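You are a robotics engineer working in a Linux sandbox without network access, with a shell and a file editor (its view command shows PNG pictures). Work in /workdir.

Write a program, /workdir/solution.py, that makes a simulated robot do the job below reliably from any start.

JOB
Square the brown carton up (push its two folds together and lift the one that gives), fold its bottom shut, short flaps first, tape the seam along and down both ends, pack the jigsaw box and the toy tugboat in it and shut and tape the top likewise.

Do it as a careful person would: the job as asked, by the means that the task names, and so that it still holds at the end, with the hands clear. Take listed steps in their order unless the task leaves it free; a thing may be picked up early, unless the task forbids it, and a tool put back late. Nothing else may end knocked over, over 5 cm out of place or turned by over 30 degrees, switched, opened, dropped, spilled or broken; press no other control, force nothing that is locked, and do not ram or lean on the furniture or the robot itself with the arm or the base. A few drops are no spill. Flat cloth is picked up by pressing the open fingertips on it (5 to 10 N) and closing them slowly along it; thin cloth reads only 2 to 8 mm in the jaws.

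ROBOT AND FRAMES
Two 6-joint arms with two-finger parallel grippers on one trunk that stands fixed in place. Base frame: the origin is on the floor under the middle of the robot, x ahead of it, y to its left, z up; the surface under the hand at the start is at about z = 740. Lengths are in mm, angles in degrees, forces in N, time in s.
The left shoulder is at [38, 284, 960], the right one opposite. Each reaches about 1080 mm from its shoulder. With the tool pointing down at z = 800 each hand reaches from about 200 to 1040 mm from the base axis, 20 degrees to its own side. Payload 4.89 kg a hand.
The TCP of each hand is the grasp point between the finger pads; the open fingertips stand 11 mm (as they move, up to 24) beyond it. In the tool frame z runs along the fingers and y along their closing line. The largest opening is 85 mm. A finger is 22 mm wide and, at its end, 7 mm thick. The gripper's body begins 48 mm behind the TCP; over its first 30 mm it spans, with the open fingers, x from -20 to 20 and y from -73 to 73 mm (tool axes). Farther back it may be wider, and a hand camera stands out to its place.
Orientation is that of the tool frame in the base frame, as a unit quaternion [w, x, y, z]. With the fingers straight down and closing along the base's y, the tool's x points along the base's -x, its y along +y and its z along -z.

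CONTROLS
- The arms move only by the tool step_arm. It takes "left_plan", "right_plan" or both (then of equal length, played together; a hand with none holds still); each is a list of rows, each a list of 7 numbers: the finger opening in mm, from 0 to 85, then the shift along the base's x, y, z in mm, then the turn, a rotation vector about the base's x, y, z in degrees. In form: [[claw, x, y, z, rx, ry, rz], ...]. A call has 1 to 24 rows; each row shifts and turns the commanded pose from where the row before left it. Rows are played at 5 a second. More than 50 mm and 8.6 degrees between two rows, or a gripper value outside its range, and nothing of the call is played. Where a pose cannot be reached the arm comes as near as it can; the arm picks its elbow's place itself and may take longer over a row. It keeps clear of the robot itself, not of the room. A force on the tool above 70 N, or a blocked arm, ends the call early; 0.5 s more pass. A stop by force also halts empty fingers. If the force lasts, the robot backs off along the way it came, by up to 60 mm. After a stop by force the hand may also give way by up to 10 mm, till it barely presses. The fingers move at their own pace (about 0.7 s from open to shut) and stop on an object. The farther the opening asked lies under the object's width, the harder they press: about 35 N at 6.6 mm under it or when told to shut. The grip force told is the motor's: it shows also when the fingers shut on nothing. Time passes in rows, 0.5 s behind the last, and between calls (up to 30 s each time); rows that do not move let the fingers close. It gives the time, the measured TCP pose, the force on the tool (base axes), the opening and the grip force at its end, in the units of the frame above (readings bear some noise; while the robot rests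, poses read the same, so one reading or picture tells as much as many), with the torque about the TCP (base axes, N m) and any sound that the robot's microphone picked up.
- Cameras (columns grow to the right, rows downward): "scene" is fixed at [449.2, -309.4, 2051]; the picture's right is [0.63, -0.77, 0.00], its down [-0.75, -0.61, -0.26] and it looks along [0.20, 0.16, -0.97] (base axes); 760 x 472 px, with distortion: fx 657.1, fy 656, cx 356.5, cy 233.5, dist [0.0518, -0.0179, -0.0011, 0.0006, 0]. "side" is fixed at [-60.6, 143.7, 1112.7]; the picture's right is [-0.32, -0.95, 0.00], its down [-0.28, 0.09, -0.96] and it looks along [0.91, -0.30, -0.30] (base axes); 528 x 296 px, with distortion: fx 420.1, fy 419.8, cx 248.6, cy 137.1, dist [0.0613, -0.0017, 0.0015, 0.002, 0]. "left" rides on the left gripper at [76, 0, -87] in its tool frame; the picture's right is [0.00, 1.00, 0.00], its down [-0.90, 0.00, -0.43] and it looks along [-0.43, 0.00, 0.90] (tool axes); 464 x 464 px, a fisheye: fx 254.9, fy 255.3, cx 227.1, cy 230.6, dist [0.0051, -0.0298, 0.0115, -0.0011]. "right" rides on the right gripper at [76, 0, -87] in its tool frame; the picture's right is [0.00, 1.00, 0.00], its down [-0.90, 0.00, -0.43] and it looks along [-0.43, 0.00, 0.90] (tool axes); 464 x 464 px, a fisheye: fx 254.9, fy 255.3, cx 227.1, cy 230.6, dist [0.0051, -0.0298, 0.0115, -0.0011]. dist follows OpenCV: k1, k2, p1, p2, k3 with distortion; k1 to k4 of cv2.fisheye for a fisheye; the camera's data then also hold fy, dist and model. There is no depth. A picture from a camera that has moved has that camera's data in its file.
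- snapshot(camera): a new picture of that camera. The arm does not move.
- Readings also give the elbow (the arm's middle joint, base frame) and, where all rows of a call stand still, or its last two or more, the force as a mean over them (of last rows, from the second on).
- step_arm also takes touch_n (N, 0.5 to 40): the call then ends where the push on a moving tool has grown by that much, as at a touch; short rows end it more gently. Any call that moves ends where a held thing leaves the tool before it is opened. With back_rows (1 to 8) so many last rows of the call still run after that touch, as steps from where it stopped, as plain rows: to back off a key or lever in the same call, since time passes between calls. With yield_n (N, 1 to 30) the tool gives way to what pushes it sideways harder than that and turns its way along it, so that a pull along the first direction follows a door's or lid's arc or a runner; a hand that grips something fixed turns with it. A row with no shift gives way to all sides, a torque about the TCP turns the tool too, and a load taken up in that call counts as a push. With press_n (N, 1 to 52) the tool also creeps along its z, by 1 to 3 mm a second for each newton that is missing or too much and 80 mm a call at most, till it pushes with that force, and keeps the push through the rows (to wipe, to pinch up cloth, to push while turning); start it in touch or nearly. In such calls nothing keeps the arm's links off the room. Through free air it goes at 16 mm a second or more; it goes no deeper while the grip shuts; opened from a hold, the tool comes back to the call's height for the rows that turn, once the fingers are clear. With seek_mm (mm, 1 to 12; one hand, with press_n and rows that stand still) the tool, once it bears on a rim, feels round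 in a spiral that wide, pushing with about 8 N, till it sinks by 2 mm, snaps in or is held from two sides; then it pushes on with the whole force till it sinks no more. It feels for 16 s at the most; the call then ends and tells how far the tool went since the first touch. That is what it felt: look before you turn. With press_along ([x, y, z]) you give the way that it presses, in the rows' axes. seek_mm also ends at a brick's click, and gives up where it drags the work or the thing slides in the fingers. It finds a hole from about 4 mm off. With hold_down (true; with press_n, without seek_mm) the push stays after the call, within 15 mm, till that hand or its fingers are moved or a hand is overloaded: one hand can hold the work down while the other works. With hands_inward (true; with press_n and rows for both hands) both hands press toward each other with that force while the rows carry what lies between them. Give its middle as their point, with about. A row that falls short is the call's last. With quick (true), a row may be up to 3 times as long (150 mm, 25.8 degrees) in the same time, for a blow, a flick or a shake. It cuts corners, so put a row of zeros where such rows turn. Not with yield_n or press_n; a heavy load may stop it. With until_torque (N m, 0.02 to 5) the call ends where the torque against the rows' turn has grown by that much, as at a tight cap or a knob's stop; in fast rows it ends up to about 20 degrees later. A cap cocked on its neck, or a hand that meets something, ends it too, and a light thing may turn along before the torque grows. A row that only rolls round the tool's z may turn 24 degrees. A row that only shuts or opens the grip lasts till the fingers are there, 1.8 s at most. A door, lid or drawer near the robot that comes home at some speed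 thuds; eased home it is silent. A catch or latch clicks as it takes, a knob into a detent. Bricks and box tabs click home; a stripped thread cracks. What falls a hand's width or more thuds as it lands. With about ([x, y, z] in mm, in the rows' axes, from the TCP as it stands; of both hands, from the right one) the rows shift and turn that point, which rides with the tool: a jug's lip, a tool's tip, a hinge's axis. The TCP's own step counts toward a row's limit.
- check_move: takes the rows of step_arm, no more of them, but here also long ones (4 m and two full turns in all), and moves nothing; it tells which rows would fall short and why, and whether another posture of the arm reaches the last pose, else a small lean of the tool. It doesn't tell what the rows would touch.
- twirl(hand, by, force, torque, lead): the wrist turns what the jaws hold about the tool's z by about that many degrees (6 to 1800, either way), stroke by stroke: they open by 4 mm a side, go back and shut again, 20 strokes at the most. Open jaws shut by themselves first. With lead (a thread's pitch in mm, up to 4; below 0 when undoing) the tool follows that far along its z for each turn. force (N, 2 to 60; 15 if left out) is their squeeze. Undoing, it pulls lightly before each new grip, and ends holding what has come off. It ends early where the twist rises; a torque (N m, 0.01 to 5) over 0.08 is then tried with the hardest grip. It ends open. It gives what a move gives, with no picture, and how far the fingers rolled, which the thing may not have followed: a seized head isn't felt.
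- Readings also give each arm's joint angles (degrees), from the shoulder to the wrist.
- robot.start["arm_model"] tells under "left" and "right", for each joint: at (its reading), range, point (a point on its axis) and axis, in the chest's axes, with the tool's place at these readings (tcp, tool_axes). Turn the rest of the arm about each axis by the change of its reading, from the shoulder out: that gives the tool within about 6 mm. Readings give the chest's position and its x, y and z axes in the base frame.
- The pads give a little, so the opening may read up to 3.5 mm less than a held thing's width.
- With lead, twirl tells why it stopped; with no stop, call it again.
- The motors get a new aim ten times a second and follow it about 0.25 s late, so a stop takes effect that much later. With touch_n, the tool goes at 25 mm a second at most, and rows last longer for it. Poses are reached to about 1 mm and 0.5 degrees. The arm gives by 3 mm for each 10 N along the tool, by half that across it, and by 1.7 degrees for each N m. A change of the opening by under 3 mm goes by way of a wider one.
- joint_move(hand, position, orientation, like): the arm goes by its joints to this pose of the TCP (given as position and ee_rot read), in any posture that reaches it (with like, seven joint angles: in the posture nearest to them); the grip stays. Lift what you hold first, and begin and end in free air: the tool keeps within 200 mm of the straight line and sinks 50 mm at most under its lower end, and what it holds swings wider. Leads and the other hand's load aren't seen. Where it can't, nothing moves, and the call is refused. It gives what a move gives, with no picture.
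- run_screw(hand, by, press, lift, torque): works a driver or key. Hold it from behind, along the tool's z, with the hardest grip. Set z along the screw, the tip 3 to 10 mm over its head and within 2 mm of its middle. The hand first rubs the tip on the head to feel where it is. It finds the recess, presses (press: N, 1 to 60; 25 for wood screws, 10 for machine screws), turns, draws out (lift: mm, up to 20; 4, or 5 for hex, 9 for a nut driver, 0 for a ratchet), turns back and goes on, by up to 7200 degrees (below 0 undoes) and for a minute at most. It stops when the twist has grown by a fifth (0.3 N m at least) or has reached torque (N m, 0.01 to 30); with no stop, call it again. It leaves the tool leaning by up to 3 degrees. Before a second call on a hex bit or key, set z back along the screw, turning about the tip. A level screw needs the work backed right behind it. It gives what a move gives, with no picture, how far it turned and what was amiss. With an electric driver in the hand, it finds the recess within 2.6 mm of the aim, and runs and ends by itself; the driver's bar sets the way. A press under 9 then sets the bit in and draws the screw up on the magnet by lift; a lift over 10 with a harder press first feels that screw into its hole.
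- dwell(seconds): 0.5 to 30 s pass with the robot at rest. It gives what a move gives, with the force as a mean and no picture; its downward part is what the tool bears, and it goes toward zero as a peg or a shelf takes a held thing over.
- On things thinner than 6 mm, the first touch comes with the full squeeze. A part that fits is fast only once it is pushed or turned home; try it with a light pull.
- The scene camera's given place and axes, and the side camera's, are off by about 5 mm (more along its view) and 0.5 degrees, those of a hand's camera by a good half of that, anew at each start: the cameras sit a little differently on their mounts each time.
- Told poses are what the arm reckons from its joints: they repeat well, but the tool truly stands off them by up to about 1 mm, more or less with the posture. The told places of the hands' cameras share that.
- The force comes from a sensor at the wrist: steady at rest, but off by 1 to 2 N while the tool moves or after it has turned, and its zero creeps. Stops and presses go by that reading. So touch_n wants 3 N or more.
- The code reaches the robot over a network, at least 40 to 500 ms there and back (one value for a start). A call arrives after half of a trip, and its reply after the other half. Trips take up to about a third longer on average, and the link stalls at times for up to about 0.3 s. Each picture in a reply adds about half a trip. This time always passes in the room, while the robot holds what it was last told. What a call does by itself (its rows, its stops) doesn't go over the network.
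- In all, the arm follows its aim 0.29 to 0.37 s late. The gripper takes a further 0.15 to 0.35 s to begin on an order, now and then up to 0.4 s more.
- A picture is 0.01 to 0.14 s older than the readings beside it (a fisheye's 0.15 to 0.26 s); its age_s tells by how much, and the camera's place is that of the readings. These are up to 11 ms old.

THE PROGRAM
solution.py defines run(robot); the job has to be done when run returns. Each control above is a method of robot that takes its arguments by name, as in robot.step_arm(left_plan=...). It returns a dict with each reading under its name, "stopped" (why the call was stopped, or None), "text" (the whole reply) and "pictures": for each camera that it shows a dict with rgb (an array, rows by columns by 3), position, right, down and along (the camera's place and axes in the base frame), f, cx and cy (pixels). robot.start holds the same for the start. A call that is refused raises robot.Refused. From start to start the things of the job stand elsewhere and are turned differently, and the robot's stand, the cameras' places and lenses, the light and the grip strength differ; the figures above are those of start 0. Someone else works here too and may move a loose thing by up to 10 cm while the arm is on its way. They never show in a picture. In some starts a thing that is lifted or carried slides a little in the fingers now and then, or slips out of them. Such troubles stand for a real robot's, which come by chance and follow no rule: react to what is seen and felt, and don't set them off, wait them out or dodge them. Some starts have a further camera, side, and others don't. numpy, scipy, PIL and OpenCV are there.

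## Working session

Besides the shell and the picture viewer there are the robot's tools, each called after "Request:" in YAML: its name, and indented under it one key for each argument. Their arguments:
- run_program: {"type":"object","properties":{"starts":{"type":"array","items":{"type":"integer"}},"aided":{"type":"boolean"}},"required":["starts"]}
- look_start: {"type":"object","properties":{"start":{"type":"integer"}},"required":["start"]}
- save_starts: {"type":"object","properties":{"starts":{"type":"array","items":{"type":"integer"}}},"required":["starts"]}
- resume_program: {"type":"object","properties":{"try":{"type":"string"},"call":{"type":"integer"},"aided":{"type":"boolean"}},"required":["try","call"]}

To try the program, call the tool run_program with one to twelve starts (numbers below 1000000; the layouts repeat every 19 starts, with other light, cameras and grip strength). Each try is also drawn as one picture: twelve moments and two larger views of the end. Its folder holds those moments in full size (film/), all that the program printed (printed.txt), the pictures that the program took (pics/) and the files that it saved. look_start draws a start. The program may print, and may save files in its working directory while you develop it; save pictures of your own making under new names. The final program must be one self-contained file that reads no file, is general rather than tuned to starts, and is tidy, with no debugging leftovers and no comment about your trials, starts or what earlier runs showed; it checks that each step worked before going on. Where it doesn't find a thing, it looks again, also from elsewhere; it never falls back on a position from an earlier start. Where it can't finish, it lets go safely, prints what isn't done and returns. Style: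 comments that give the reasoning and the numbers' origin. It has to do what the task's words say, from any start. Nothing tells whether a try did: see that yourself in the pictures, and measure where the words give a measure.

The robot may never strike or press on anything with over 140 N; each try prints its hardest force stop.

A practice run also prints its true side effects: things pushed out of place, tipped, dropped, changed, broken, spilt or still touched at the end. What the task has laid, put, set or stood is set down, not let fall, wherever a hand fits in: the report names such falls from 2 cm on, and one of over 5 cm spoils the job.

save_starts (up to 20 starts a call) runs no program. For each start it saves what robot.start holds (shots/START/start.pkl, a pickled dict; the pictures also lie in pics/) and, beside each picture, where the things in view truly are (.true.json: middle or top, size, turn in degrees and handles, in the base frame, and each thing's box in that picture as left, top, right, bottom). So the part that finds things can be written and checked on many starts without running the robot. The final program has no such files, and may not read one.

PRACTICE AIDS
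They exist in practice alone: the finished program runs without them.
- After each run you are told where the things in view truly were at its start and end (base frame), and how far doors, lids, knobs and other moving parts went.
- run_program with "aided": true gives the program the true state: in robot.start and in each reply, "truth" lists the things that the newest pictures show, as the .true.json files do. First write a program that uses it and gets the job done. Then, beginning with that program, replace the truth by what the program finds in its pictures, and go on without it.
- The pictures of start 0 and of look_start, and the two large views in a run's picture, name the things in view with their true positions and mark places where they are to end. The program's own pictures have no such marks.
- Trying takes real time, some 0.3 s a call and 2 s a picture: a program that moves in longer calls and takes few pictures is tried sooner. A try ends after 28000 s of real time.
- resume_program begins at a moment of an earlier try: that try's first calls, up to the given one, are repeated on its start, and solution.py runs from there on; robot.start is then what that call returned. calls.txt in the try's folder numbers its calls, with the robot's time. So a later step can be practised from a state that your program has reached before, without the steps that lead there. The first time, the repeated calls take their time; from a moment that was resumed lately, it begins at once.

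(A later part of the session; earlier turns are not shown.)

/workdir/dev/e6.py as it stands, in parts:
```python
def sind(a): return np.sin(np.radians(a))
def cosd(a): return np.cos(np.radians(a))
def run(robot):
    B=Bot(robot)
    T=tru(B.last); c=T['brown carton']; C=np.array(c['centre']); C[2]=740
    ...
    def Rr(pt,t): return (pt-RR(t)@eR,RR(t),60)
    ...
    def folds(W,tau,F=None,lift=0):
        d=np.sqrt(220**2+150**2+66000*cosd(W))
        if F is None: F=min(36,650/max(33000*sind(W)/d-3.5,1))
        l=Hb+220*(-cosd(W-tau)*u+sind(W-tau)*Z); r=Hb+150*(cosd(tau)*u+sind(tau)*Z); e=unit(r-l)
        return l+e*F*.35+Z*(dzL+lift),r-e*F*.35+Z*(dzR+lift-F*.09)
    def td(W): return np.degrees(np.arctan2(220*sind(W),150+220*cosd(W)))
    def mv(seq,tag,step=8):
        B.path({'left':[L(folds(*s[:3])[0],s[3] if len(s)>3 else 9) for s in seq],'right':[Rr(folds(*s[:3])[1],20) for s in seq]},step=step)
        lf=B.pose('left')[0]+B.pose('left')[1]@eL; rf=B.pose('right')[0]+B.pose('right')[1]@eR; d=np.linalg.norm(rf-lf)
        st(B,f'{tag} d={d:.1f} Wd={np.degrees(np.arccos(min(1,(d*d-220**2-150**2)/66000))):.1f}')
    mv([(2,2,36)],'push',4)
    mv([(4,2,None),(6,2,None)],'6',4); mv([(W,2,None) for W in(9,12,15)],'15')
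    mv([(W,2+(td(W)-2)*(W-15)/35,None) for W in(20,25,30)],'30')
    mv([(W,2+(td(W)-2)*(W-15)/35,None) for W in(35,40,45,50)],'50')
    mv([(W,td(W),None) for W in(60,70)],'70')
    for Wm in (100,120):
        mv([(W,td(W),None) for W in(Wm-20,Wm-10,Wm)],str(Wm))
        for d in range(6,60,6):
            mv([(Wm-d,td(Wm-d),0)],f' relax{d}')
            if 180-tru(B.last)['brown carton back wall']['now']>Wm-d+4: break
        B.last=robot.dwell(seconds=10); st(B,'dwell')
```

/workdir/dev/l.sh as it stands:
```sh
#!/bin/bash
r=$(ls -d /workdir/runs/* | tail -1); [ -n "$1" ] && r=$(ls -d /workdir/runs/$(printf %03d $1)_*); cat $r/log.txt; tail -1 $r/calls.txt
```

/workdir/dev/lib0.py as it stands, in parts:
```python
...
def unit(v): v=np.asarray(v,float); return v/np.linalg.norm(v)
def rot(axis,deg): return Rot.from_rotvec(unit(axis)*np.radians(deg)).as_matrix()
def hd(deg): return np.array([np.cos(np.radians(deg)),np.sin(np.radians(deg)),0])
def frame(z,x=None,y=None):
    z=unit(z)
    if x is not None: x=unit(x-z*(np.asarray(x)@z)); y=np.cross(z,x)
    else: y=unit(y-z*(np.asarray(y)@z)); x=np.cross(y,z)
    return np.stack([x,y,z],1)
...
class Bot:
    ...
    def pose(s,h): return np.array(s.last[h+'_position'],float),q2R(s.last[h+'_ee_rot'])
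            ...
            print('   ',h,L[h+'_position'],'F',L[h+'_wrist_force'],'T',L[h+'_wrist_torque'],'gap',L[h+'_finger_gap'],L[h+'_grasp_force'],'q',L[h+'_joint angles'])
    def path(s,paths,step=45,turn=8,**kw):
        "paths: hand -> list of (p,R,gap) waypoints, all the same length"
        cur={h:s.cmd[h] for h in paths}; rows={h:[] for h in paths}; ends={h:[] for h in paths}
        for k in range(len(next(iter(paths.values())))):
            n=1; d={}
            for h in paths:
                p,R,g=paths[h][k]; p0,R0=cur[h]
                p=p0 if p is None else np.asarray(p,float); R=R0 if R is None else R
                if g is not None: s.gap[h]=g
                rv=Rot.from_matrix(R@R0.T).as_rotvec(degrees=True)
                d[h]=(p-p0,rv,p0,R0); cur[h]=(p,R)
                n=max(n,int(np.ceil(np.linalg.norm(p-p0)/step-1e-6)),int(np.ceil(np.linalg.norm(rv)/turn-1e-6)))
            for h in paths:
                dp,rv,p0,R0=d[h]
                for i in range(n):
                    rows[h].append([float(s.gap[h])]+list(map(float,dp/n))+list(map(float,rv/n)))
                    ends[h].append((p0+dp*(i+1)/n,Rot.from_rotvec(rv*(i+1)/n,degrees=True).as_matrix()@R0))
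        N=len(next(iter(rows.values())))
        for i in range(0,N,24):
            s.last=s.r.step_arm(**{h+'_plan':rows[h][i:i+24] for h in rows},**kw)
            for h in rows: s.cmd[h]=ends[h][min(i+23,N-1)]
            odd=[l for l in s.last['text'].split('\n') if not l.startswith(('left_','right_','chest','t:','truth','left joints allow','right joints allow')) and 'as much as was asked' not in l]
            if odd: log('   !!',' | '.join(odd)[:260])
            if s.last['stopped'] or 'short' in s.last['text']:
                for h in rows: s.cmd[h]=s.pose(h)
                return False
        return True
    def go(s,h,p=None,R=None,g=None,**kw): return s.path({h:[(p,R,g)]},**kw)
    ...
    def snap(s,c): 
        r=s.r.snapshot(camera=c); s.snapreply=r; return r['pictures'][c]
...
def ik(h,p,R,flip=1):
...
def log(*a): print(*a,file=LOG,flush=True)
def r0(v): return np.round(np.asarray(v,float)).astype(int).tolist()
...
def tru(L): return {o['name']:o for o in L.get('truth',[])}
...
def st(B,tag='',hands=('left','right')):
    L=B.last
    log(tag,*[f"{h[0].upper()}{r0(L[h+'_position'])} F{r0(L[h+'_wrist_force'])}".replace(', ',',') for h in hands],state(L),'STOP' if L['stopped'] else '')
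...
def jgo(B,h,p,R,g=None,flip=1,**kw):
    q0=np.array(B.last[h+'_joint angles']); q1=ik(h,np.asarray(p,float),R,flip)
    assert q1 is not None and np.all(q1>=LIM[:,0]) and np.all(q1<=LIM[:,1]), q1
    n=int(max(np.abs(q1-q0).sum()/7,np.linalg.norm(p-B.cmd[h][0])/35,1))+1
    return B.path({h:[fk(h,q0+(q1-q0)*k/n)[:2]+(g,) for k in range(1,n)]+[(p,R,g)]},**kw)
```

```bash
cd /workdir; ./dev/l.sh 15; ./dev/l.sh 14; cat runs/015_start2/calls.txt | tail -22; cat shots/2/pics/000_scene.true.json | head -c 5000
```

```text
dz -0.6296724180875799 0.821196632838137
met L[495,-48,760] F[-1,1,0] R[845,-242,763] F[1,0,0] C[603,-108,742] y-29 t0 W=2  STOP
span 370.81751535469243
push d=368.5 Wd=10.5 L[497,-49,760] F[-28,16,6] R[843,-243,764] F[25,-14,0] C[604,-109,742] y-29 t0 W=4  
6 d=369.5 Wd=6.3 L[497,-49,771] F[-28,16,0] R[844,-244,764] F[29,-16,0] C[604,-108,747] y-29 t3 W=5  
15 d=366.5 Wd=16.1 L[501,-52,806] F[-29,16,4] R[844,-244,765] F[27,-15,-1] C[606,-110,766] y-29 t13 W=15  
30 d=357.6 Wd=30.3 L[509,-57,838] F[-12,6,2] R[843,-242,782] F[10,-8,0] C[609,-112,781] y-29 t21 W=31  
50 d=337.2 Wd=49.6 L[507,-55,834] F[-8,5,1] R[827,-233,833] F[7,-3,2] C[609,-111,779] y-29 t20 W=50  
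70 d=306.0 Wd=69.9 L[517,-61,860] F[-5,3,0] R[810,-224,860] F[4,-2,1] C[615,-114,793] y-29 t28 W=71  
   !! stopped in row 1 (left hand): the held thing left the tool; the commanded pose is now the measured one
100 d=306.8 Wd=69.4 L[517,-60,860] F[-2,1,-2] R[810,-224,859] F[2,-1,-1] C[614,-114,793] y-29 t28 W=71  STOP
 relax6 d=257.3 Wd=94.1 L[531,-69,887] F[-2,1,-1] R[782,-207,886] F[2,-1,-1] C[622,-117,807] y-29 t36 W=96  
 relax12 d=269.9 Wd=88.3 L[528,-67,882] F[-2,1,-1] R[790,-212,880] F[1,-1,0] C[620,-117,804] y-29 t35 W=90  
 relax18 d=282.8 Wd=82.1 L[524,-65,875] F[-1,1,-1] R[797,-216,874] F[0,0,0] C[618,-115,801] y-29 t33 W=84  
 relax24 d=294.4 Wd=76.2 L[521,-63,869] F[-2,1,-1] R[804,-220,867] F[1,0,0] C[617,-114,797] y-29 t31 W=78  
 relax30 d=305.3 Wd=70.2 L[518,-60,861] F[-2,1,0] R[810,-223,860] F[2,0,0] C[615,-113,794] y-29 t28 W=72  
 relax36 d=315.8 Wd=64.1 L[514,-59,854] F[-2,1,0] R[816,-226,852] F[2,0,0] C[613,-112,790] y-29 t26 W=65  
 relax42 d=325.3 Wd=58.1 L[511,-57,847] F[-3,2,0] R[821,-229,844] F[2,0,1] C[612,-112,786] y-29 t24 W=59  
 relax48 d=334.0 Wd=52.0 L[508,-55,837] F[-4,2,1] R[826,-232,837] F[2,0,2] C[610,-111,782] y-29 t21 W=53  
 relax54 d=341.9 Wd=45.8 L[505,-54,830] F[-1,1,0] R[830,-234,828] F[2,0,2] C[609,-110,778] y-29 t19 W=47  
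dwell L[505,-54,830] F[-2,2,0] R[830,-234,828] F[3,0,1] C[608,-110,778] y-29 t19 W=47  
120 d=192.2 Wd=121.0 L[546,-76,910] F[-6,4,4] R[740,-184,904] F[7,-3,-1] C[631,-122,818] y-29 t44 W=124  
 relax6 d=208.6 Wd=114.5 L[543,-74,903] F[-1,0,-1] R[751,-190,902] F[0,0,-1] C[628,-120,815] y-29 t42 W=116  
 relax12 d=224.0 Wd=108.3 L[539,-72,899] F[-1,1,-1] R[761,-195,898] F[0,0,0] C[626,-118,813] y-29 t41 W=110  
 relax18 d=238.1 Wd=102.4 L[536,-71,894] F[0,0,-1] R[771,-200,893] F[1,0,1] C[625,-118,810] y-29 t39 W=104  
 relax24 d=251.5 Wd=96.7 L[533,-69,889] F[-1,1,-1] R[779,-205,888] F[1,0,0] C[624,-117,807] y-29 t37 W=98  
 relax30 d=265.1 Wd=90.6 L[530,-67,884] F[-1,1,0] R[787,-209,883] F[1,0,1] C[622,-116,805] y-29 t35 W=92  
 relax36 d=277.6 Wd=84.6 L[526,-65,878] F[-2,1,0] R[794,-213,877] F[1,0,2] C[620,-115,802] y-29 t33 W=86  
 relax42 d=290.1 Wd=78.4 L[522,-62,870] F[-2,1,0] R[801,-217,870] F[2,0,2] C[618,-113,798] y-29 t31 W=80  
 relax48 d=301.3 Wd=72.5 L[519,-61,864] F[-2,1,0] R[808,-221,863] F[2,0,2] C[616,-113,795] y-29 t29 W=74  
 relax54 d=311.9 Wd=66.4 L[515,-59,856] F[-1,0,0] R[814,-224,855] F[1,0,2] C[614,-111,791] y-29 t27 W=68  
dwell L[515,-59,857] F[-2,1,0] R[814,-224,855] F[1,0,1] C[614,-111,791] y-29 t27 W=68  
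33 73.6 s dwell
dz -0.6296724180875799 1.0211966328380688
met L[496,-48,760] F[-1,0,0] R[846,-243,763] F[1,0,0] C[604,-109,742] y-29 t0 W=2  STOP
span 371.07990126683416
push d=369.8 Wd=3.6 L[497,-50,758] F[-30,16,6] R[844,-245,765] F[29,-16,0] C[604,-110,742] y-29 t0 W=3  
6 d=369.1 Wd=8.1 L[497,-50,771] F[-29,16,0] R[844,-244,765] F[29,-16,0] C[604,-109,747] y-29 t3 W=6  
15 d=366.3 Wd=16.4 L[502,-53,807] F[-28,16,5] R[845,-245,765] F[26,-15,-1] C[606,-111,766] y-29 t13 W=16  
30 d=357.2 Wd=30.8 L[509,-57,838] F[-12,7,3] R[844,-243,783] F[13,-8,0] C[610,-113,781] y-29 t21 W=31  
50 d=337.0 Wd=49.7 L[508,-55,834] F[-8,4,1] R[828,-233,834] F[6,-4,3] C[610,-112,779] y-29 t20 W=51  
70 d=305.8 Wd=70.0 L[518,-61,860] F[-4,2,0] R[810,-224,860] F[4,-2,2] C[615,-115,793] y-29 t28 W=71  
90 d=265.0 Wd=90.6 L[530,-68,883] F[-4,2,0] R[787,-211,883] F[3,-1,1] C[621,-118,804] y-29 t35 W=92  
 relax0 d=267.1 Wd=89.6 L[529,-67,883] F[-2,0,-1] R[788,-211,882] F[1,0,0] C[621,-118,805] y-29 t35 W=91  
 relax4 d=276.1 Wd=85.3 L[526,-66,879] F[-1,1,-1] R[793,-214,878] F[1,0,0] C[619,-117,803] y-29 t33 W=87  
100 d=241.8 Wd=100.8 L[536,-71,892] F[-3,2,-1] R[773,-203,892] F[2,-1,1] C[624,-120,809] y-29 t38 W=102  
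 relax0 d=244.4 Wd=99.7 L[535,-70,893] F[-2,1,-1] R[774,-203,892] F[1,0,0] C[623,-119,810] y-29 t38 W=101  
108 d=223.1 Wd=108.7 L[540,-74,899] F[-2,1,-1] R[761,-196,898] F[2,0,0] C[626,-121,813] y-29 t40 W=110  
   !! stopped in row 1 (right hand): the held thing left the tool; the commanded pose is now the measured one
 relax0 d=226.4 Wd=107.3 L[539,-72,898] F[-2,1,-1] R[762,-197,898] F[1,0,0] C[625,-121,813] y-29 t40 W=109  STOP
20 33.4 s snapshot
12 23.7 s step_arm
13 25.7 s step_arm
14 26.9 s step_arm
15 28.1 s step_arm
16 29.2 s step_arm
17 30.4 s step_arm
18 31.6 s step_arm
19 32.8 s step_arm
20 34.0 s step_arm
21 35.2 s step_arm
22 45.8 s dwell
23 50.1 s step_arm
24 52.2 s step_arm
25 54.0 s step_arm
26 55.9 s step_arm
27 57.1 s step_arm
28 58.3 s step_arm
29 59.5 s step_arm
30 60.6 s step_arm
31 61.8 s step_arm
32 63.0 s step_arm
33 73.6 s dwell
{"time_s": 0.0, "things": [{"name": "brown carton", "centre": [639.0, -128.0, 742.0], "size": [220.0, 111.0, 4.0], "yaw": -29.0, "tilt": 0, "foot_top_z": [740.0, 743.0]}, {"name": "jigsaw box", "centre": [569.0, 128.0, 760.0], "size": [130.0, 55.0, 40.0], "yaw": -85.0, "tilt": 0, "foot_top_z": [740.0, 780.0], "box": [176, 237, 256, 284]}, {"name": "brown carton inside", "top": [615.0, -171.0, 818.0], "size": [208.0, 138.0], "yaw": -29.0}, {"name": "toy tugboat", "centre": [438.0, 15.0, 763.0], "size": [107.0, 45.0, 46.0], "yaw": 132.0, "tilt": 0, "foot_top_z": [740.0, 786.0], "box": [214, 326, 276, 363]}, {"name": "brown carton back bottom flap", "centre": [724.0, -283.0, 751.0], "handles": [[741.0, -326.0, 751.0]], "moves": "turns", "axis": [0.87, -0.48, 0.0], "pivot": [743.0, -249.0, 751.0], "now": 0.0, "shut_open": [90.0, 0.0], "box": [393, 208, 500, 307]}, {"name": "brown carton left top flap", "centre": [651.0, -32.0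, 748.0], "handles": [[666.0, -6.0, 748.0]], "moves": "turns", "axis": [-0.87, 0.48, -0.03], "pivot": [633.0, -66.0, 748.0], "now": 0.0, "shut_open": [90.0, 0.0], "box": [271, 212, 352, 287]}, {"name": "brown carton front bottom flap", "centre": [593.0, -210.0, 742.0], "handles": [[547.0, -219.0, 742.0]], "moves": "turns", "axis": [-0.87, 0.48, 0.0], "pivot": [612.0, -177.0, 742.0], "now": 0.0, "shut_open": [90.0, 0.0], "box": [336, 278, 440, 362]}, {"name": "brown carton back wall", "centre": [770.0, -200.0, 751.0], "moves": "turns", "axis": [-0.48, -0.87, 0.0], "pivot": [866.0, -254.0, 749.0], "now": 178.0, "shut_open": [90.0, 0.0], "box": [352, 168, 473, 278]}, {"name": "brown carton front top flap", "centre": [684.0, -46.0, 742.0], "handles": [[698.0, -20.0, 742.0]], "moves": "turns", "axis": [0.87, -0.48, 0.0], "pivot": [665.0, -79.0, 742.0], "now": 0.0, "shut_open": [90.0, 0.0], "box": [270, 209, 353, 283]}, {"name": "brown carton left bottom flap", "centre": [564.0, -190.0, 748.0], "handles": [[571.0, -227.0, 749.0]], "moves": "turns", "axis": [0.87, -0.48, 0.03], "pivot": [583.0, -156.0, 748.0], "now": 0.0, "shut_open": [90.0, 0.0], "box": [331, 278, 417, 360]}, {"name": "brown carton left wall", "centre": [608.0, -111.0, 748.0], "moves": "turns", "axis": [-0.48, -0.87, 0.0], "pivot": [673.0, -147.0, 749.0], "now": 2.0, "shut_open": [90.0, 0.0], "box": [294, 238, 390, 330]}, {"name": "red tape gun", "centre": [961.0, -420.0, 769.0], "size": [307.0, 125.0, 58.0], "yaw": 59.0, "tilt": 0, "foot_top_z": [740.0, 798.0], "handles": [[927.0, -509.0, 769.0]], "box": [501, 93, 596, 199]}, {"name": "brown carton back top flap", "centre": [815.0, -118.0, 751.0], "handles": [[830.0, -92.0, 751.0]], "moves": "turns", "axis": [-0.87, 0.48, 0.0], "pivot": [797.0, -152.0, 751.0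], "now": 0.0, "shut_open": [90.0, 0.0], "box": [328, 144, 432, 235]}]}
```

View /workdir/start0/pics/000_scene.png

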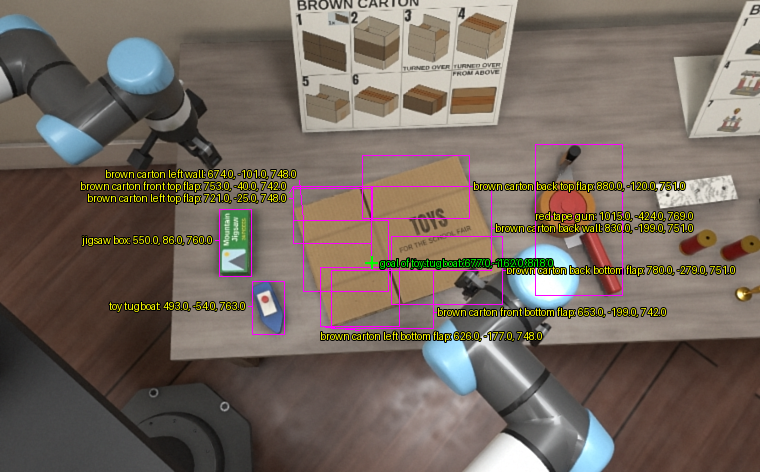

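```bash
cd /workdir/dev; python3 - <<'E'
s=open('lib0.py').read()
s=s.replace("""            if s.last['stopped'] or 'short' in s.last['text']:
                for h in rows: s.cmd[h]=s.pose(h)
                return False
""","""            if s.last['stopped'] and 'held thing left' in s.last['text'] and retry>0:
                import re
                m=re.search(r'stopped in row (\\d+)',s.last['text']); k=i+(int(m.group(1))-1 if m else 0)
                for h in rows: s.cmd[h]=s.pose(h)
                return s.path({h:[ends[h][j]+(rows[h][j][0],) for j in range(k,N)] for h in rows},step=step*1.1,turn=min(8.5,turn*1.1),retry=retry-1,**kw)
            if s.last['stopped'] or 'short' in s.last['text']:
                for h in rows: s.cmd[h]=s.pose(h)
                return False
""").replace("def path(s,paths,step=45,turn=8,**kw)","def path(s,paths,step=45,turn=8,retry=4,**kw)")
s+='''
def sind(a): return np.sin(np.radians(a))
def cosd(a): return np.cos(np.radians(a))
'''
open('lib0.py','w').write(s)
e=open('e6.py').read()
e=e[e.index('def run'):e.index('    for Wm in (100,120)')]
e+='''    mv([(W,td(W),None) for W in(80,90,100)],'100')
    mv([(95,t,1,0)[:3]+(9+(t-57)*.4,) for t in(60,70,80,90,95)],'land')
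    B.snap('scene')
    B.last=robot.dwell(seconds=5); st(B,'dwell')
    p=B.cmd['right'][0]
    for k in range(1,7):
        W=95-8*k
        B.go('right',Rr(folds(W,W,0)[1],20)[0],step=8); st(B,f'rel {W}')
    B.go('right',B.cmd['right'][0]+u*30+Z*40); st(B,'off')
    B.last=robot.dwell(seconds=10); st(B,'dwell')
    B.snap('scene')
'''
open('e7.py','w').write(e)
E
cat lib0.py e7.py > ../solution.py
```

```text
(no output)
```

Request:
run_program:
  starts: [2]
  aided: true

```text
start 2: the program ran to its end; ended at 59 s after 26 calls; force stops 0; side effects: toy carton left is still touched; picture: runs/016_start2/film.png
truly, at the start (base frame, mm): brown carton middle [639.0, -128.0, 742.0], turned -29.0 degrees; jigsaw box middle [569.0, 128.0, 760.0], turned -85.0 degrees; brown carton inside top [615.0, -171.0, 818.0], turned -29.0 degrees; toy tugboat middle [438.0, 15.0, 763.0], turned 132.0 degrees; brown carton back bottom flap middle [724.0, -283.0, 751.0], turned to 0.0 degrees (shut 90.0, open 0.0); brown carton left top flap middle [651.0, -32.0, 748.0], turned to 0.0 degrees (shut 90.0, open 0.0); brown carton front bottom flap middle [593.0, -210.0, 742.0], turned to 0.0 degrees (shut 90.0, open 0.0); brown carton back wall middle [770.0, -200.0, 751.0], turned to 178.0 degrees (shut 90.0, open 0.0); brown carton front top flap middle [684.0, -46.0, 742.0], turned to 0.0 degrees (shut 90.0, open 0.0); brown carton left bottom flap middle [564.0, -190.0, 748.0], turned to 0.0 degrees (shut 90.0, open 0.0); brown carton left wall middle [608.0, -111.0, 748.0], turned to 2.0 degrees (shut 90.0, open 0.0); red tape gun middle [961.0, -420.0, 769.0], turned 59.0 degrees; brown carton back top flap middle [815.0, -118.0, 751.0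], turned to 0.0 degrees (shut 90.0, open 0.0)
truly, at the end (base frame, mm): brown carton middle [605.0, -110.0, 742.0], turned -29.0 degrees; jigsaw box middle [569.0, 128.0, 760.0], turned -85.0 degrees; brown carton inside top [581.0, -153.0, 818.0], turned -29.0 degrees; toy tugboat middle [483.0, 67.0, 763.0], turned 122.0 degrees; brown carton left wall middle [551.0, -80.0, 801.0], turned to 48.0 degrees (shut 90.0, open 0.0); brown carton left top flap middle [595.0, -2.0, 801.0], turned to 0.0 degrees (shut 90.0, open 0.0); brown carton left bottom flap middle [508.0, -159.0, 801.0], turned to 0.0 degrees (shut 90.0, open 0.0); brown carton right wall middle [746.0, -189.0, 798.0], turned to 48.0 degrees (shut 90.0, open 0.0); brown carton front top flap middle [651.0, -28.0, 742.0], turned to 0.1 degrees (shut 90.0, open 0.0); brown carton front bottom flap middle [559.0, -192.0, 742.0], turned to 0.1 degrees (shut 90.0, open 0.0); brown carton back wall middle [692.0, -159.0, 857.0], turned to 132.1 degrees (shut 90.0, open 0.0); brown carton right top flap middle [790.0, -110.0, 798.0], turned to 0.0 degrees (shut 90.0, open 0.0); brown carton right bottom flap middle [702.0, -267.0, 798.0], turned to -0.0 degrees (shut 90.0, open 0.0); brown carton back top flap middle [738.0, -77.0, 857.0], turned to 0.0 degrees (shut 90.0, open 0.0); brown carton back bottom flap middle [647.0, -241.0, 857.0], turned to 0.0 degrees (shut 90.0, open 0.0); red tape gun middle [961.0, -420.0, 769.0], turned 59.0 degrees
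truly, parts that move: brown carton back bottom flap turns from 90 (shut) to 0 (open) degrees: 0 at the start, 0 to 0 on the way, 0 at the end; brown carton left top flap turns from 90 (shut) to 0 (open) degrees: 0 at the start, 0 to 0 on the way, 0 at the end; brown carton front bottom flap turns from 90 (shut) to 0 (open) degrees: 0 at the start, 0 to 0.1 on the way, 0.1 at the end; brown carton back wall turns from 90 (shut) to 0 (open) degrees: 178 at the start, 73.2 to 178 on the way, 132.1 at the end; brown carton front top flap turns from 90 (shut) to 0 (open) degrees: 0 at the start, 0 to 0.1 on the way, 0.1 at the end; brown carton left bottom flap turns from 90 (shut) to 0 (open) degrees: 0 at the start, 0 to 0 on the way, 0 at the end; brown carton left wall turns from 90 (shut) to 0 (open) degrees: 2 at the start, 2 to 106.8 on the way, 48 at the end; brown carton back top flap turns from 90 (shut) to 0 (open) degrees: 0 at the start, 0 to 0 on the way, 0 at the end
```

```bash
cd /workdir/dev; ./l.sh; ./v.py H=400 scene
```

```text
dz -0.6296724180875799 1.0211966328380688
met L[496,-48,760] F[-1,1,0] R[846,-243,763] F[1,-1,0] C[604,-109,742] y-29 t0 W=2  STOP
span 370.8469964100465
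push d=369.8 Wd=4.1 L[497,-50,759] F[-30,18,7] R[844,-244,765] F[29,-16,0] C[604,-110,742] y-29 t0 W=3  
6 d=369.4 Wd=6.5 L[497,-50,771] F[-29,16,0] R[845,-244,765] F[29,-15,0] C[604,-110,747] y-29 t3 W=6  
15 d=366.3 Wd=16.5 L[502,-53,806] F[-28,16,5] R[845,-244,765] F[30,-14,0] C[606,-111,765] y-29 t12 W=16  
30 d=357.3 Wd=30.7 L[509,-57,838] F[-12,5,2] R[844,-242,782] F[12,-7,0] C[610,-113,781] y-29 t21 W=31  
   !! stopped in row 9 (left hand): the held thing left the tool; the commanded pose is now the measured one
50 d=336.2 Wd=50.3 L[508,-56,836] F[-11,5,2] R[828,-233,834] F[8,-5,3] C[610,-114,780] y-29 t21 W=51  
70 d=304.6 Wd=70.6 L[519,-62,862] F[-5,3,1] R[811,-224,860] F[6,-3,3] C[615,-117,794] y-29 t28 W=72  
100 d=240.8 Wd=101.3 L[537,-72,894] F[-3,1,0] R[773,-203,891] F[3,-2,2] C[624,-122,810] y-29 t39 W=103  
land d=253.0 Wd=96.0 L[493,-47,761] F[-7,2,7] R[704,-165,906] F[5,-2,0] C[622,-121,748] y-29 t3 W=106  
dwell L[493,-47,761] F[-7,2,7] R[704,-164,906] F[5,-2,1] C[623,-122,749] y-29 t3 W=107  
rel 87 L[493,-48,761] F[-5,2,8] R[720,-173,908] F[0,1,5] C[621,-120,742] y-29 t0 W=96  
rel 79 L[493,-47,761] F[-5,2,8] R[740,-184,908] F[1,0,9] C[621,-120,742] y-29 t0 W=87  
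rel 71 L[493,-47,761] F[-5,2,8] R[758,-194,905] F[2,-1,12] C[621,-120,742] y-29 t0 W=79  
rel 63 L[493,-47,761] F[-5,2,8] R[776,-205,899] F[5,-2,16] C[621,-120,742] y-29 t0 W=70  
   !! stopped in row 3 (right hand): the held thing left the tool; the commanded pose is now the measured one
rel 55 L[493,-48,761] F[-2,0,0] R[790,-212,882] F[1,0,3] C[606,-111,742] y-29 t0 W=56  
rel 47 L[493,-47,761] F[-3,0,1] R[804,-220,869] F[2,-1,4] C[605,-110,742] y-29 t0 W=48  
off L[493,-47,761] F[-2,0,1] R[829,-233,908] F[0,1,0] C[605,-110,742] y-29 t0 W=48  
dwell L[493,-48,761] F[-2,0,1] R[829,-233,908] F[0,0,0] C[605,-110,742] y-29 t0 W=48  
26 59.1 s snapshot
/workdir/runs/016_start2
```

View /workdir/pics/a.png

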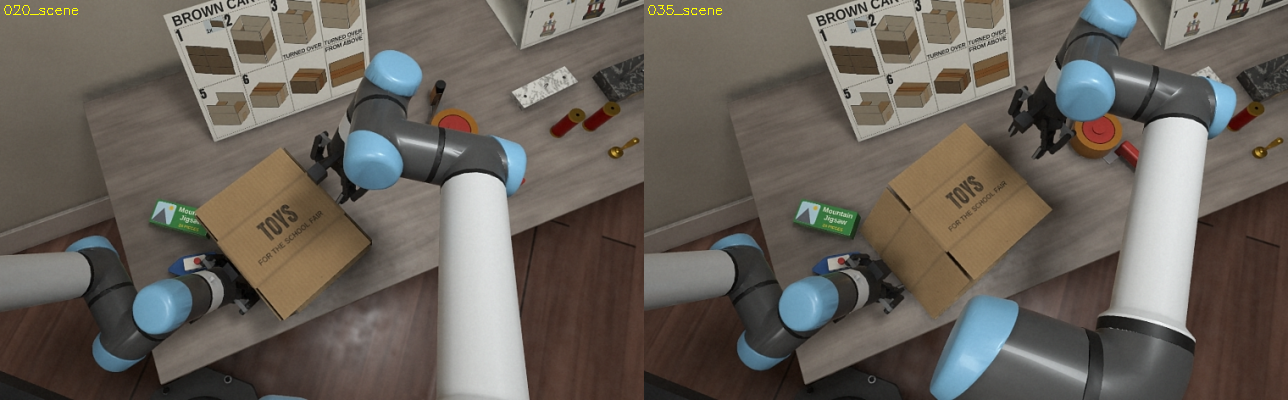

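```bash
cd /workdir/dev; cat ../runs/016_start2/calls.txt | sed -n 12,22p
cat > e8.py <<'E'
def run(robot):
    B=Bot(robot); B.gap={'left':60,'right':60}
    u=hd(-29); v=hd(61)
    st(B,'start')
    B.go('right',B.cmd['right'][0]+u*25+Z*35,step=45); st(B,'off')
    B.go('right',B.cmd['right'][0]+u*60+Z*35,step=45); st(B,'off')
    for k in range(3):
        B.last=robot.dwell(seconds=5); st(B,'dwell')
    B.snap('scene')
E
cat lib0.py e8.py > ../solution.py
```

```text
12 24.0 s step_arm
13 26.6 s step_arm
14 31.4 s step_arm
15 31.4 s snapshot
16 37.1 s dwell
17 38.5 s step_arm
18 39.8 s step_arm
19 41.2 s step_arm
20 43.3 s step_arm
21 44.8 s step_arm
22 45.8 s step_arm
```

Request:
resume_program:
  try: "016_start2"
  call: 17
  aided: true

```text
start 2: the program ran to its end; ended at 58 s after 6 calls; force stops 0; side effects: none; picture: runs/017_start2/film.png
truly, at the start (base frame, mm): brown carton middle [639.0, -128.0, 742.0], turned -29.0 degrees; jigsaw box middle [569.0, 128.0, 760.0], turned -85.0 degrees; brown carton inside top [615.0, -171.0, 818.0], turned -29.0 degrees; toy tugboat middle [438.0, 15.0, 763.0], turned 132.0 degrees; brown carton back bottom flap middle [724.0, -283.0, 751.0], turned to 0.0 degrees (shut 90.0, open 0.0); brown carton left top flap middle [651.0, -32.0, 748.0], turned to 0.0 degrees (shut 90.0, open 0.0); brown carton front bottom flap middle [593.0, -210.0, 742.0], turned to 0.0 degrees (shut 90.0, open 0.0); brown carton back wall middle [770.0, -200.0, 751.0], turned to 178.0 degrees (shut 90.0, open 0.0); brown carton front top flap middle [684.0, -46.0, 742.0], turned to 0.0 degrees (shut 90.0, open 0.0); brown carton left bottom flap middle [564.0, -190.0, 748.0], turned to 0.0 degrees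 (shut 90.0, open 0.0); brown carton left wall middle [608.0, -111.0, 748.0], turned to 2.0 degrees (shut 90.0, open 0.0); red tape gun middle [961.0, -420.0, 769.0], turned 59.0 degrees; brown carton back top flap middle [815.0, -118.0, 751.0], turned to 0.0 degrees (shut 90.0, open 0.0)
truly, at the end (base frame, mm): brown carton middle [607.0, -112.0, 742.0], turned -29.0 degrees; jigsaw box middle [569.0, 128.0, 760.0], turned -85.0 degrees; brown carton inside top [583.0, -156.0, 818.0], turned -29.0 degrees; toy tugboat middle [483.0, 67.0, 763.0], turned 122.0 degrees; brown carton left wall middle [546.0, -78.0, 807.0], turned to 56.3 degrees (shut 90.0, open 0.0); brown carton left top flap middle [590.0, 0.0, 807.0], turned to 0.0 degrees (shut 90.0, open 0.0); brown carton left bottom flap middle [502.0, -157.0, 807.0], turned to 0.0 degrees (shut 90.0, open 0.0); brown carton front top flap middle [653.0, -30.0, 742.0], turned to 0.1 degrees (shut 90.0, open 0.0); brown carton front bottom flap middle [562.0, -194.0, 742.0], turned to 0.1 degrees (shut 90.0, open 0.0); brown carton back wall middle [680.0, -153.0, 870.0], turned to 123.7 degrees (shut 90.0, open 0.0); brown carton right wall middle [741.0, -187.0, 805.0], turned to 56.3 degrees (shut 90.0, open 0.0); brown carton back top flap middle [725.0, -71.0, 870.0], turned to 0.0 degrees (shut 90.0, open 0.0); brown carton back bottom flap middle [634.0, -235.0, 870.0], turned to 0.0 degrees (shut 90.0, open 0.0); brown carton right top flap middle [785.0, -108.0, 805.0], turned to 0.0 degrees (shut 90.0, open 0.0); brown carton right bottom flap middle [697.0, -265.0, 805.0], turned to -0.0 degrees (shut 90.0, open 0.0); red tape gun middle [961.0, -420.0, 769.0], turned 59.0 degrees
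truly, parts that move: brown carton back bottom flap turns from 90 (shut) to 0 (open) degrees: 0 at the start, 0 to 0 on the way, 0 at the end; brown carton left top flap turns from 90 (shut) to 0 (open) degrees: 0 at the start, 0 to 0 on the way, 0 at the end; brown carton front bottom flap turns from 90 (shut) to 0 (open) degrees: 0 at the start, 0 to 0.1 on the way, 0.1 at the end; brown carton back wall turns from 90 (shut) to 0 (open) degrees: 178 at the start, 73.2 to 178 on the way, 123.7 at the end; brown carton front top flap turns from 90 (shut) to 0 (open) degrees: 0 at the start, 0 to 0.1 on the way, 0.1 at the end; brown carton left bottom flap turns from 90 (shut) to 0 (open) degrees: 0 at the start, 0 to 0 on the way, 0 at the end; brown carton left wall turns from 90 (shut) to 0 (open) degrees: 2 at the start, 2 to 106.8 on the way, 56.3 at the end; brown carton back top flap turns from 90 (shut) to 0 (open) degrees: 0 at the start, 0 to 0 on the way, 0 at the end
```

```bash
cd /workdir/dev; ./l.sh
```

```text
start L[493,-48,761] F[-5,2,8] R[720,-173,908] F[0,1,5] C[621,-120,742] y-29 t0 W=96  
off L[493,-48,761] F[-5,2,8] R[743,-186,942] F[0,0,0] C[607,-112,742] y-29 t0 W=57  
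off L[493,-48,761] F[-5,2,9] R[795,-214,976] F[0,1,0] C[607,-112,742] y-29 t0 W=56  
dwell L[493,-48,761] F[-5,2,8] R[795,-215,977] F[0,1,0] C[607,-112,742] y-29 t0 W=56  
dwell L[493,-48,761] F[-5,2,9] R[795,-215,977] F[0,1,0] C[607,-112,742] y-29 t0 W=56  
dwell L[493,-48,761] F[-6,2,9] R[795,-215,977] F[0,1,1] C[607,-112,742] y-29 t0 W=56  
23 57.5 s snapshot
```

```bash
cd /workdir/dev
ls ../runs/016_start2/film; ./v.py 16 H=480 film:5,7; python3 -c "
import cv2;print(cv2.imread('/workdir/runs/016_start2/film.png').shape)"
```

```text
00_0s.png
01_6s.png
02_12s.png
03_18s.png
04_24s.png
05_31s.png
06_37s.png
07_43s.png
08_48s.png
09_59s.png
10_59s.png
11_59s.png
/workdir/runs/016_start2
(1000, 1280, 3)
```

View /workdir/runs/016_start2/film.png

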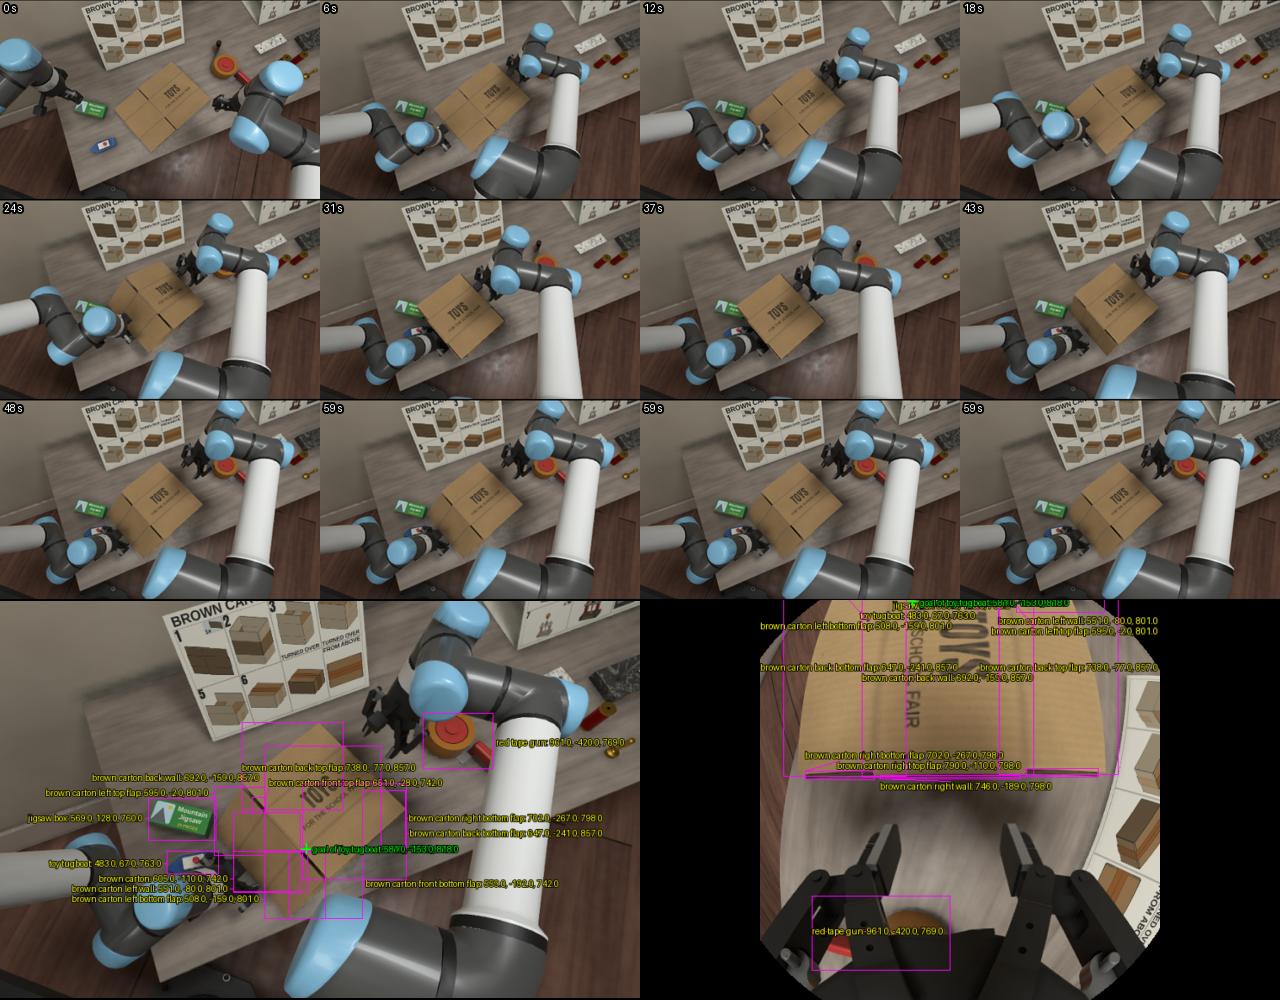

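```bash
cd /workdir/dev; cat > e9.py <<'E'
def square(robot,B):
    T=tru(B.last); c=T['brown carton']; C=np.array(c['centre']); C[2]=740
    u=hd(c['yaw']); v=hd(c['yaw']+90)
    def RL(t): return frame(-Z+u*np.tan(np.radians(t)),x=-u)
    def RR(t): return frame(-Z-u*np.tan(np.radians(t)),x=u)
    e=np.array([-10.5,0,18.5])
    def L(pt,t): return (pt-RL(t)@e,RL(t),60)
    def Rr(pt,t): return (pt-RR(t)@e,RR(t),60)
    a=C-u*150+Z*3.3; b=C+u*270+Z*3.8
    jgo(B,'right',*Rr(b+Z*120,12))
    B.path({'left':[L(a+Z*40,9),L(a+Z*8,9)],'right':[Rr(b+Z*40,12),Rr(b+Z*12,12)]})
    B.go('left',B.cmd['left'][0]-Z*20,touch_n=4,step=3); B.go('right',B.cmd['right'][0]-Z*20,touch_n=4,step=3)
    dzL=(B.pose('left')[0]+RL(9)@e)[2]-a[2]; dzR=(B.pose('right')[0]+RR(12)@e)[2]-740-21*sind(12); log('dz',dzL,dzR)
    B.go('right',*Rr(b-u*40+Z*(dzR+4),18),step=10)
    B.go('right',B.cmd['right'][0]-u*30,touch_n=5,step=4); st(B,'met')
    lf=B.pose('left')[0]+RL(9)@e; rf=B.pose('right')[0]+RR(18)@e; log('span',(rf-lf)@u)
    Hb=(lf+rf)/2+u*35; Hb[2]=743.5
    def folds(W,tau,F=None,lift=0):
        d=np.sqrt(220**2+150**2+66000*cosd(W))
        if F is None: F=min(36,650/max(33000*sind(W)/d-3.5,1))
        l=Hb+220*(-cosd(W-tau)*u+sind(W-tau)*Z); r=Hb+150*(cosd(tau)*u+sind(tau)*Z); e=unit(r-l)
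        return l+e*F*.35+Z*(dzL+lift),r-e*F*.35+Z*(dzR+lift-F*.09)
    def td(W): return np.degrees(np.arctan2(220*sind(W),150+220*cosd(W)))-max(0,W-90)/5
    def mv(seq,tag,step=8):
        B.path({'left':[L(folds(*s[:3])[0],s[3] if len(s)>3 else 9) for s in seq],'right':[Rr(folds(*s[:3])[1],18) for s in seq]},step=step)
        lf=B.pose('left')[0]+B.pose('left')[1]@e; rf=B.pose('right')[0]+B.pose('right')[1]@e; d=np.linalg.norm(rf-lf)
        st(B,f'{tag} d={d:.1f} Wd={np.degrees(np.arccos(min(1,(d*d-220**2-150**2)/66000))):.1f}')
    mv([(2,2,36)],'push',4)
    mv([(W,2,None) for W in(4,6,9,12,15)],'15',5)
    mv([(W,2+(td(W)-2)*(W-15)/35,None) for W in(20,25,30,35,40,45,50)],'50')
    mv([(W,td(W),None) for W in(60,70,80,90,100,110,120)],'120',12)
    mv([(W,td(W),None) for W in(130,140)],'140'); B.snap('scene')
    mv([(W,td(W),0) for W in(130,120,110,100)],'100',12)
    mv([(90,td(90),0)],'90',12)
    mv([(90,t,0) for t in(45,35,25)],'tilt',12)
    B.go('left',B.cmd['left'][0]-u*30+Z*30); st(B,'left off')
    B.path({'right':[Rr(folds(90,t,0)[1]+Z*3,18) for t in (15,8,2)]},step=8); st(B,'down')
    B.go('right',B.cmd['right'][0]+u*10,step=4); B.go('right',B.cmd['right'][0]+u*30+Z*100); st(B,'free'); B.snap('scene')
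def run(robot):
    B=Bot(robot); square(robot,B)
E
cat lib0.py e9.py > ../solution.py
```

```text
(no output)
```

Request:
run_program:
  starts: [2]
  aided: true

```text
start 2: the program ran to its end; ended at 50 s after 22 calls; force stops 0; side effects: none; picture: runs/018_start2/film.png
truly, at the start (base frame, mm): brown carton middle [639.0, -128.0, 742.0], turned -29.0 degrees; jigsaw box middle [569.0, 128.0, 760.0], turned -85.0 degrees; brown carton inside top [615.0, -171.0, 818.0], turned -29.0 degrees; toy tugboat middle [438.0, 15.0, 763.0], turned 132.0 degrees; brown carton back bottom flap middle [724.0, -283.0, 751.0], turned to 0.0 degrees (shut 90.0, open 0.0); brown carton left top flap middle [651.0, -32.0, 748.0], turned to 0.0 degrees (shut 90.0, open 0.0); brown carton front bottom flap middle [593.0, -210.0, 742.0], turned to 0.0 degrees (shut 90.0, open 0.0); brown carton back wall middle [770.0, -200.0, 751.0], turned to 178.0 degrees (shut 90.0, open 0.0); brown carton front top flap middle [684.0, -46.0, 742.0], turned to 0.0 degrees (shut 90.0, open 0.0); brown carton left bottom flap middle [564.0, -190.0, 748.0], turned to 0.0 degrees (shut 90.0, open 0.0); brown carton left wall middle [608.0, -111.0, 748.0], turned to 2.0 degrees (shut 90.0, open 0.0); red tape gun middle [961.0, -420.0, 769.0], turned 59.0 degrees; brown carton back top flap middle [815.0, -118.0, 751.0], turned to 0.0 degrees (shut 90.0, open 0.0)
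truly, at the end (base frame, mm): brown carton middle [651.0, -137.0, 846.0], turned -29.0 degrees; jigsaw box middle [569.0, 128.0, 760.0], turned -85.0 degrees; brown carton inside top [690.0, -216.0, 872.0], turned -29.0 degrees; toy tugboat middle [438.0, 15.0, 763.0], turned 132.0 degrees; brown carton back wall middle [785.0, -212.0, 848.0], turned to 110.0 degrees (shut 90.0, open 0.0); brown carton left wall middle [685.0, -156.0, 952.0], turned to 70.0 degrees (shut 90.0, open 0.0); brown carton back top flap middle [831.0, -130.0, 848.0], turned to 0.0 degrees (shut 90.0, open 0.0); brown carton back bottom flap middle [739.0, -294.0, 848.0], turned to 0.0 degrees (shut 90.0, open 0.0); brown carton left top flap middle [729.0, -78.0, 952.0], turned to 0.0 degrees (shut 90.0, open 0.0); brown carton left bottom flap middle [642.0, -235.0, 952.0], turned to 0.0 degrees (shut 90.0, open 0.0); brown carton front top flap middle [697.0, -55.0, 846.0], turned to 0.0 degrees (shut 90.0, open 0.0); red tape gun middle [961.0, -420.0, 769.0], turned 59.0 degrees; brown carton front bottom flap middle [605.0, -219.0, 846.0], turned to 0.2 degrees (shut 90.0, open 0.0); brown carton right wall middle [751.0, -193.0, 742.0], turned to 70.0 degrees (shut 90.0, open 0.0); brown carton right top flap middle [795.0, -114.0, 742.0], turned to -0.0 degrees (shut 90.0, open 0.0); brown carton right bottom flap middle [707.0, -271.0, 742.0], turned to 0.1 degrees (shut 90.0, open 0.0)
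truly, parts that move: brown carton back bottom flap turns from 90 (shut) to 0 (open) degrees: 0 at the start, 0 to 0 on the way, 0 at the end; brown carton left top flap turns from 90 (shut) to 0 (open) degrees: 0 at the start, 0 to 0 on the way, 0 at the end; brown carton front bottom flap turns from 90 (shut) to 0 (open) degrees: 0 at the start, 0 to 0.2 on the way, 0.2 at the end; brown carton back wall turns from 90 (shut) to 0 (open) degrees: 178 at the start, 45 to 178 on the way, 110 at the end; brown carton front top flap turns from 90 (shut) to 0 (open) degrees: 0 at the start, 0 to 0 on the way, 0 at the end; brown carton left bottom flap turns from 90 (shut) to 0 (open) degrees: 0 at the start, 0 to 0 on the way, 0 at the end; brown carton left wall turns from 90 (shut) to 0 (open) degrees: 2 at the start, 2 to 135.1 on the way, 70 at the end; brown carton back top flap turns from 90 (shut) to 0 (open) degrees: 0 at the start, 0 to 0 on the way, 0 at the end
```

```bash
cd /workdir/dev; ./l.sh; ./v.py H=400 scene
```

```text
dz -0.5296724180875572 0.9211966328381598
met L[496,-49,759] F[-1,1,0] R[846,-242,763] F[0,0,0] C[604,-108,742] y-29 t0 W=2  STOP
span 370.67850020111337
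push d=369.9 Wd=2.4 L[496,-50,760] F[-30,16,7] R[844,-244,765] F[28,-16,1] C[603,-110,742] y-29 t0 W=2  
15 d=366.8 Wd=15.3 L[501,-53,807] F[-29,16,5] R[844,-244,766] F[29,-15,0] C[605,-112,765] y-29 t12 W=15  
50 d=337.2 Wd=49.6 L[507,-56,835] F[-9,4,2] R[827,-233,834] F[8,-4,3] C[608,-113,779] y-29 t20 W=51  
   !! stopped in row 14 (right hand): the held thing left the tool; the commanded pose is now the measured one
120 d=191.9 Wd=121.1 L[560,-84,922] F[-1,0,-2] R[753,-190,901] F[1,0,0] C[636,-127,824] y-29 t49 W=123  
140 d=156.5 Wd=134.7 L[567,-89,940] F[-26,15,13] R[726,-178,905] F[26,-15,-14] C[626,-125,838] y-29 t60 W=135  
100 d=244.1 Wd=99.9 L[540,-72,899] F[0,0,0] R[779,-205,890] F[-1,0,0] C[616,-118,821] y-29 t46 W=63  
90 d=266.6 Wd=89.8 L[530,-66,884] F[0,0,1] R[788,-211,883] F[-1,1,0] C[611,-115,814] y-29 t41 W=62  
tilt d=266.8 Wd=89.8 L[607,-110,960] F[-1,1,-1] R[834,-235,822] F[0,0,1] C[651,-137,846] y-29 t70 W=70  
left off L[581,-96,990] F[0,0,-1] R[833,-235,822] F[0,0,0] C[651,-137,846] y-29 t70 W=70  
down L[581,-96,990] F[0,0,0] R[845,-242,766] F[0,0,0] C[651,-137,846] y-29 t70 W=70  
free L[581,-96,990] F[0,0,0] R[880,-261,867] F[0,0,0] C[651,-137,846] y-29 t70 W=70  
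22 49.6 s snapshot
/workdir/runs/018_start2
```

```bash
cd /workdir/dev
python3 - <<'E'
e=open('e9.py').read()
e=e[:e.index("    mv([(W,td(W),None) for W in(60,70,80")]
e+='''    mv([(W,td(W),None) for W in(60,70,80,90,100,110,120,126)],'126',12)
    mv([(W,td(W),2) for W in(120,110,100,92)],'92',12)
    mv([(90,t,2,0,9+(t-55)*.2) [:3]+(9+(t-55)*.2,) for t in(60,70,80,89)],'land',12)
    B.path({'right':[Rr(folds(W,W,0)[1]+u*(90-W)*.5,18) for W in (80,70,60)]},step=12); st(B,'rel')
    B.path({'left':[(B.cmd['left'][0]-u*15+Z*5,None,None),(B.cmd['left'][0]-u*30+Z*200,None,None)],'right':[(B.cmd['right'][0]+u*15,None,None),(B.cmd['right'][0]+u*30+Z*80,None,None)]}); st(B,'free'); B.snap('scene')
def stand(robot,B):
    T=tru(B.last); c=T['brown carton']; C=np.array(c['centre'],float); W=[T[n]['now'] for n in T if n.endswith(('left wall','right wall'))][0]
    u=hd(c['yaw']); v=hd(c['yaw']+90)
    def hands(M,A,W,back=0,g=None):
        "M centre of the tube, A its axes (u, v, n of the front wall)"
        u,v,n=A.T; w=cosd(W)*u+sind(W)*n; z=v*cosd(45)-w*sind(45); R=frame(z,x=v+w)
        return {h:(M+s*110*u-v*(131.5-22)-z*back,R,g) for h,s in(('left',-1),('right',1))}
    def mv(seq,tag,**kw):
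        hs=[hands(*s) for s in seq]; B.path({h:[k[h] for k in hs] for h in('left','right')},**kw); st(B,tag)
    A=np.stack([u,v,Z],1); M=lambda W: C+75*(cosd(W)*u+sind(W)*Z)
    H=hands(M(W),A,W,110,50)
    for h in('right','left'):
        log(h,r0(ik(h,*H[h][:2])))
        B.go(h,H[h][0]*[1,1,0]+Z*980); jgo(B,h,H[h][0]*[1,1,0]+Z*980,H[h][1],50); B.go(h,*H[h])
    st(B,'pre'); B.snap('scene')
    mv([(M(W),A,W,0,50)],'in',step=25)
    mv([(M(W),A,W,0,0)],'shut'); log(B.last['left_finger_gap'],B.last['right_finger_gap'])
    mv([(M(W)+Z*20,A,W),(M(90)+Z*90,A,90)],'lift',step=20); log(B.last['left_wrist_torque'],B.last['right_wrist_torque'])
    P=np.array([640,-120,0.]); M0=M(90)+Z*90; M1=P+Z*905
    seq=[(M0+(M1-M0)*k/12,rot(Z,-c['yaw']*k/12)@rot(u,-90*k/12)@A,90) for k in range(1,13)]
    mv(seq,'up'); B.snap('scene')
    mv([(P+Z*(740+131.5),seq[-1][1],90)],'down',step=10); B.snap('scene')
def run(robot):
    B=Bot(robot); square(robot,B); stand(robot,B)
'''
open('e10.py','w').write(e)
E
cat lib0.py e10.py > ../solution.py
```

```text
(no output)
```

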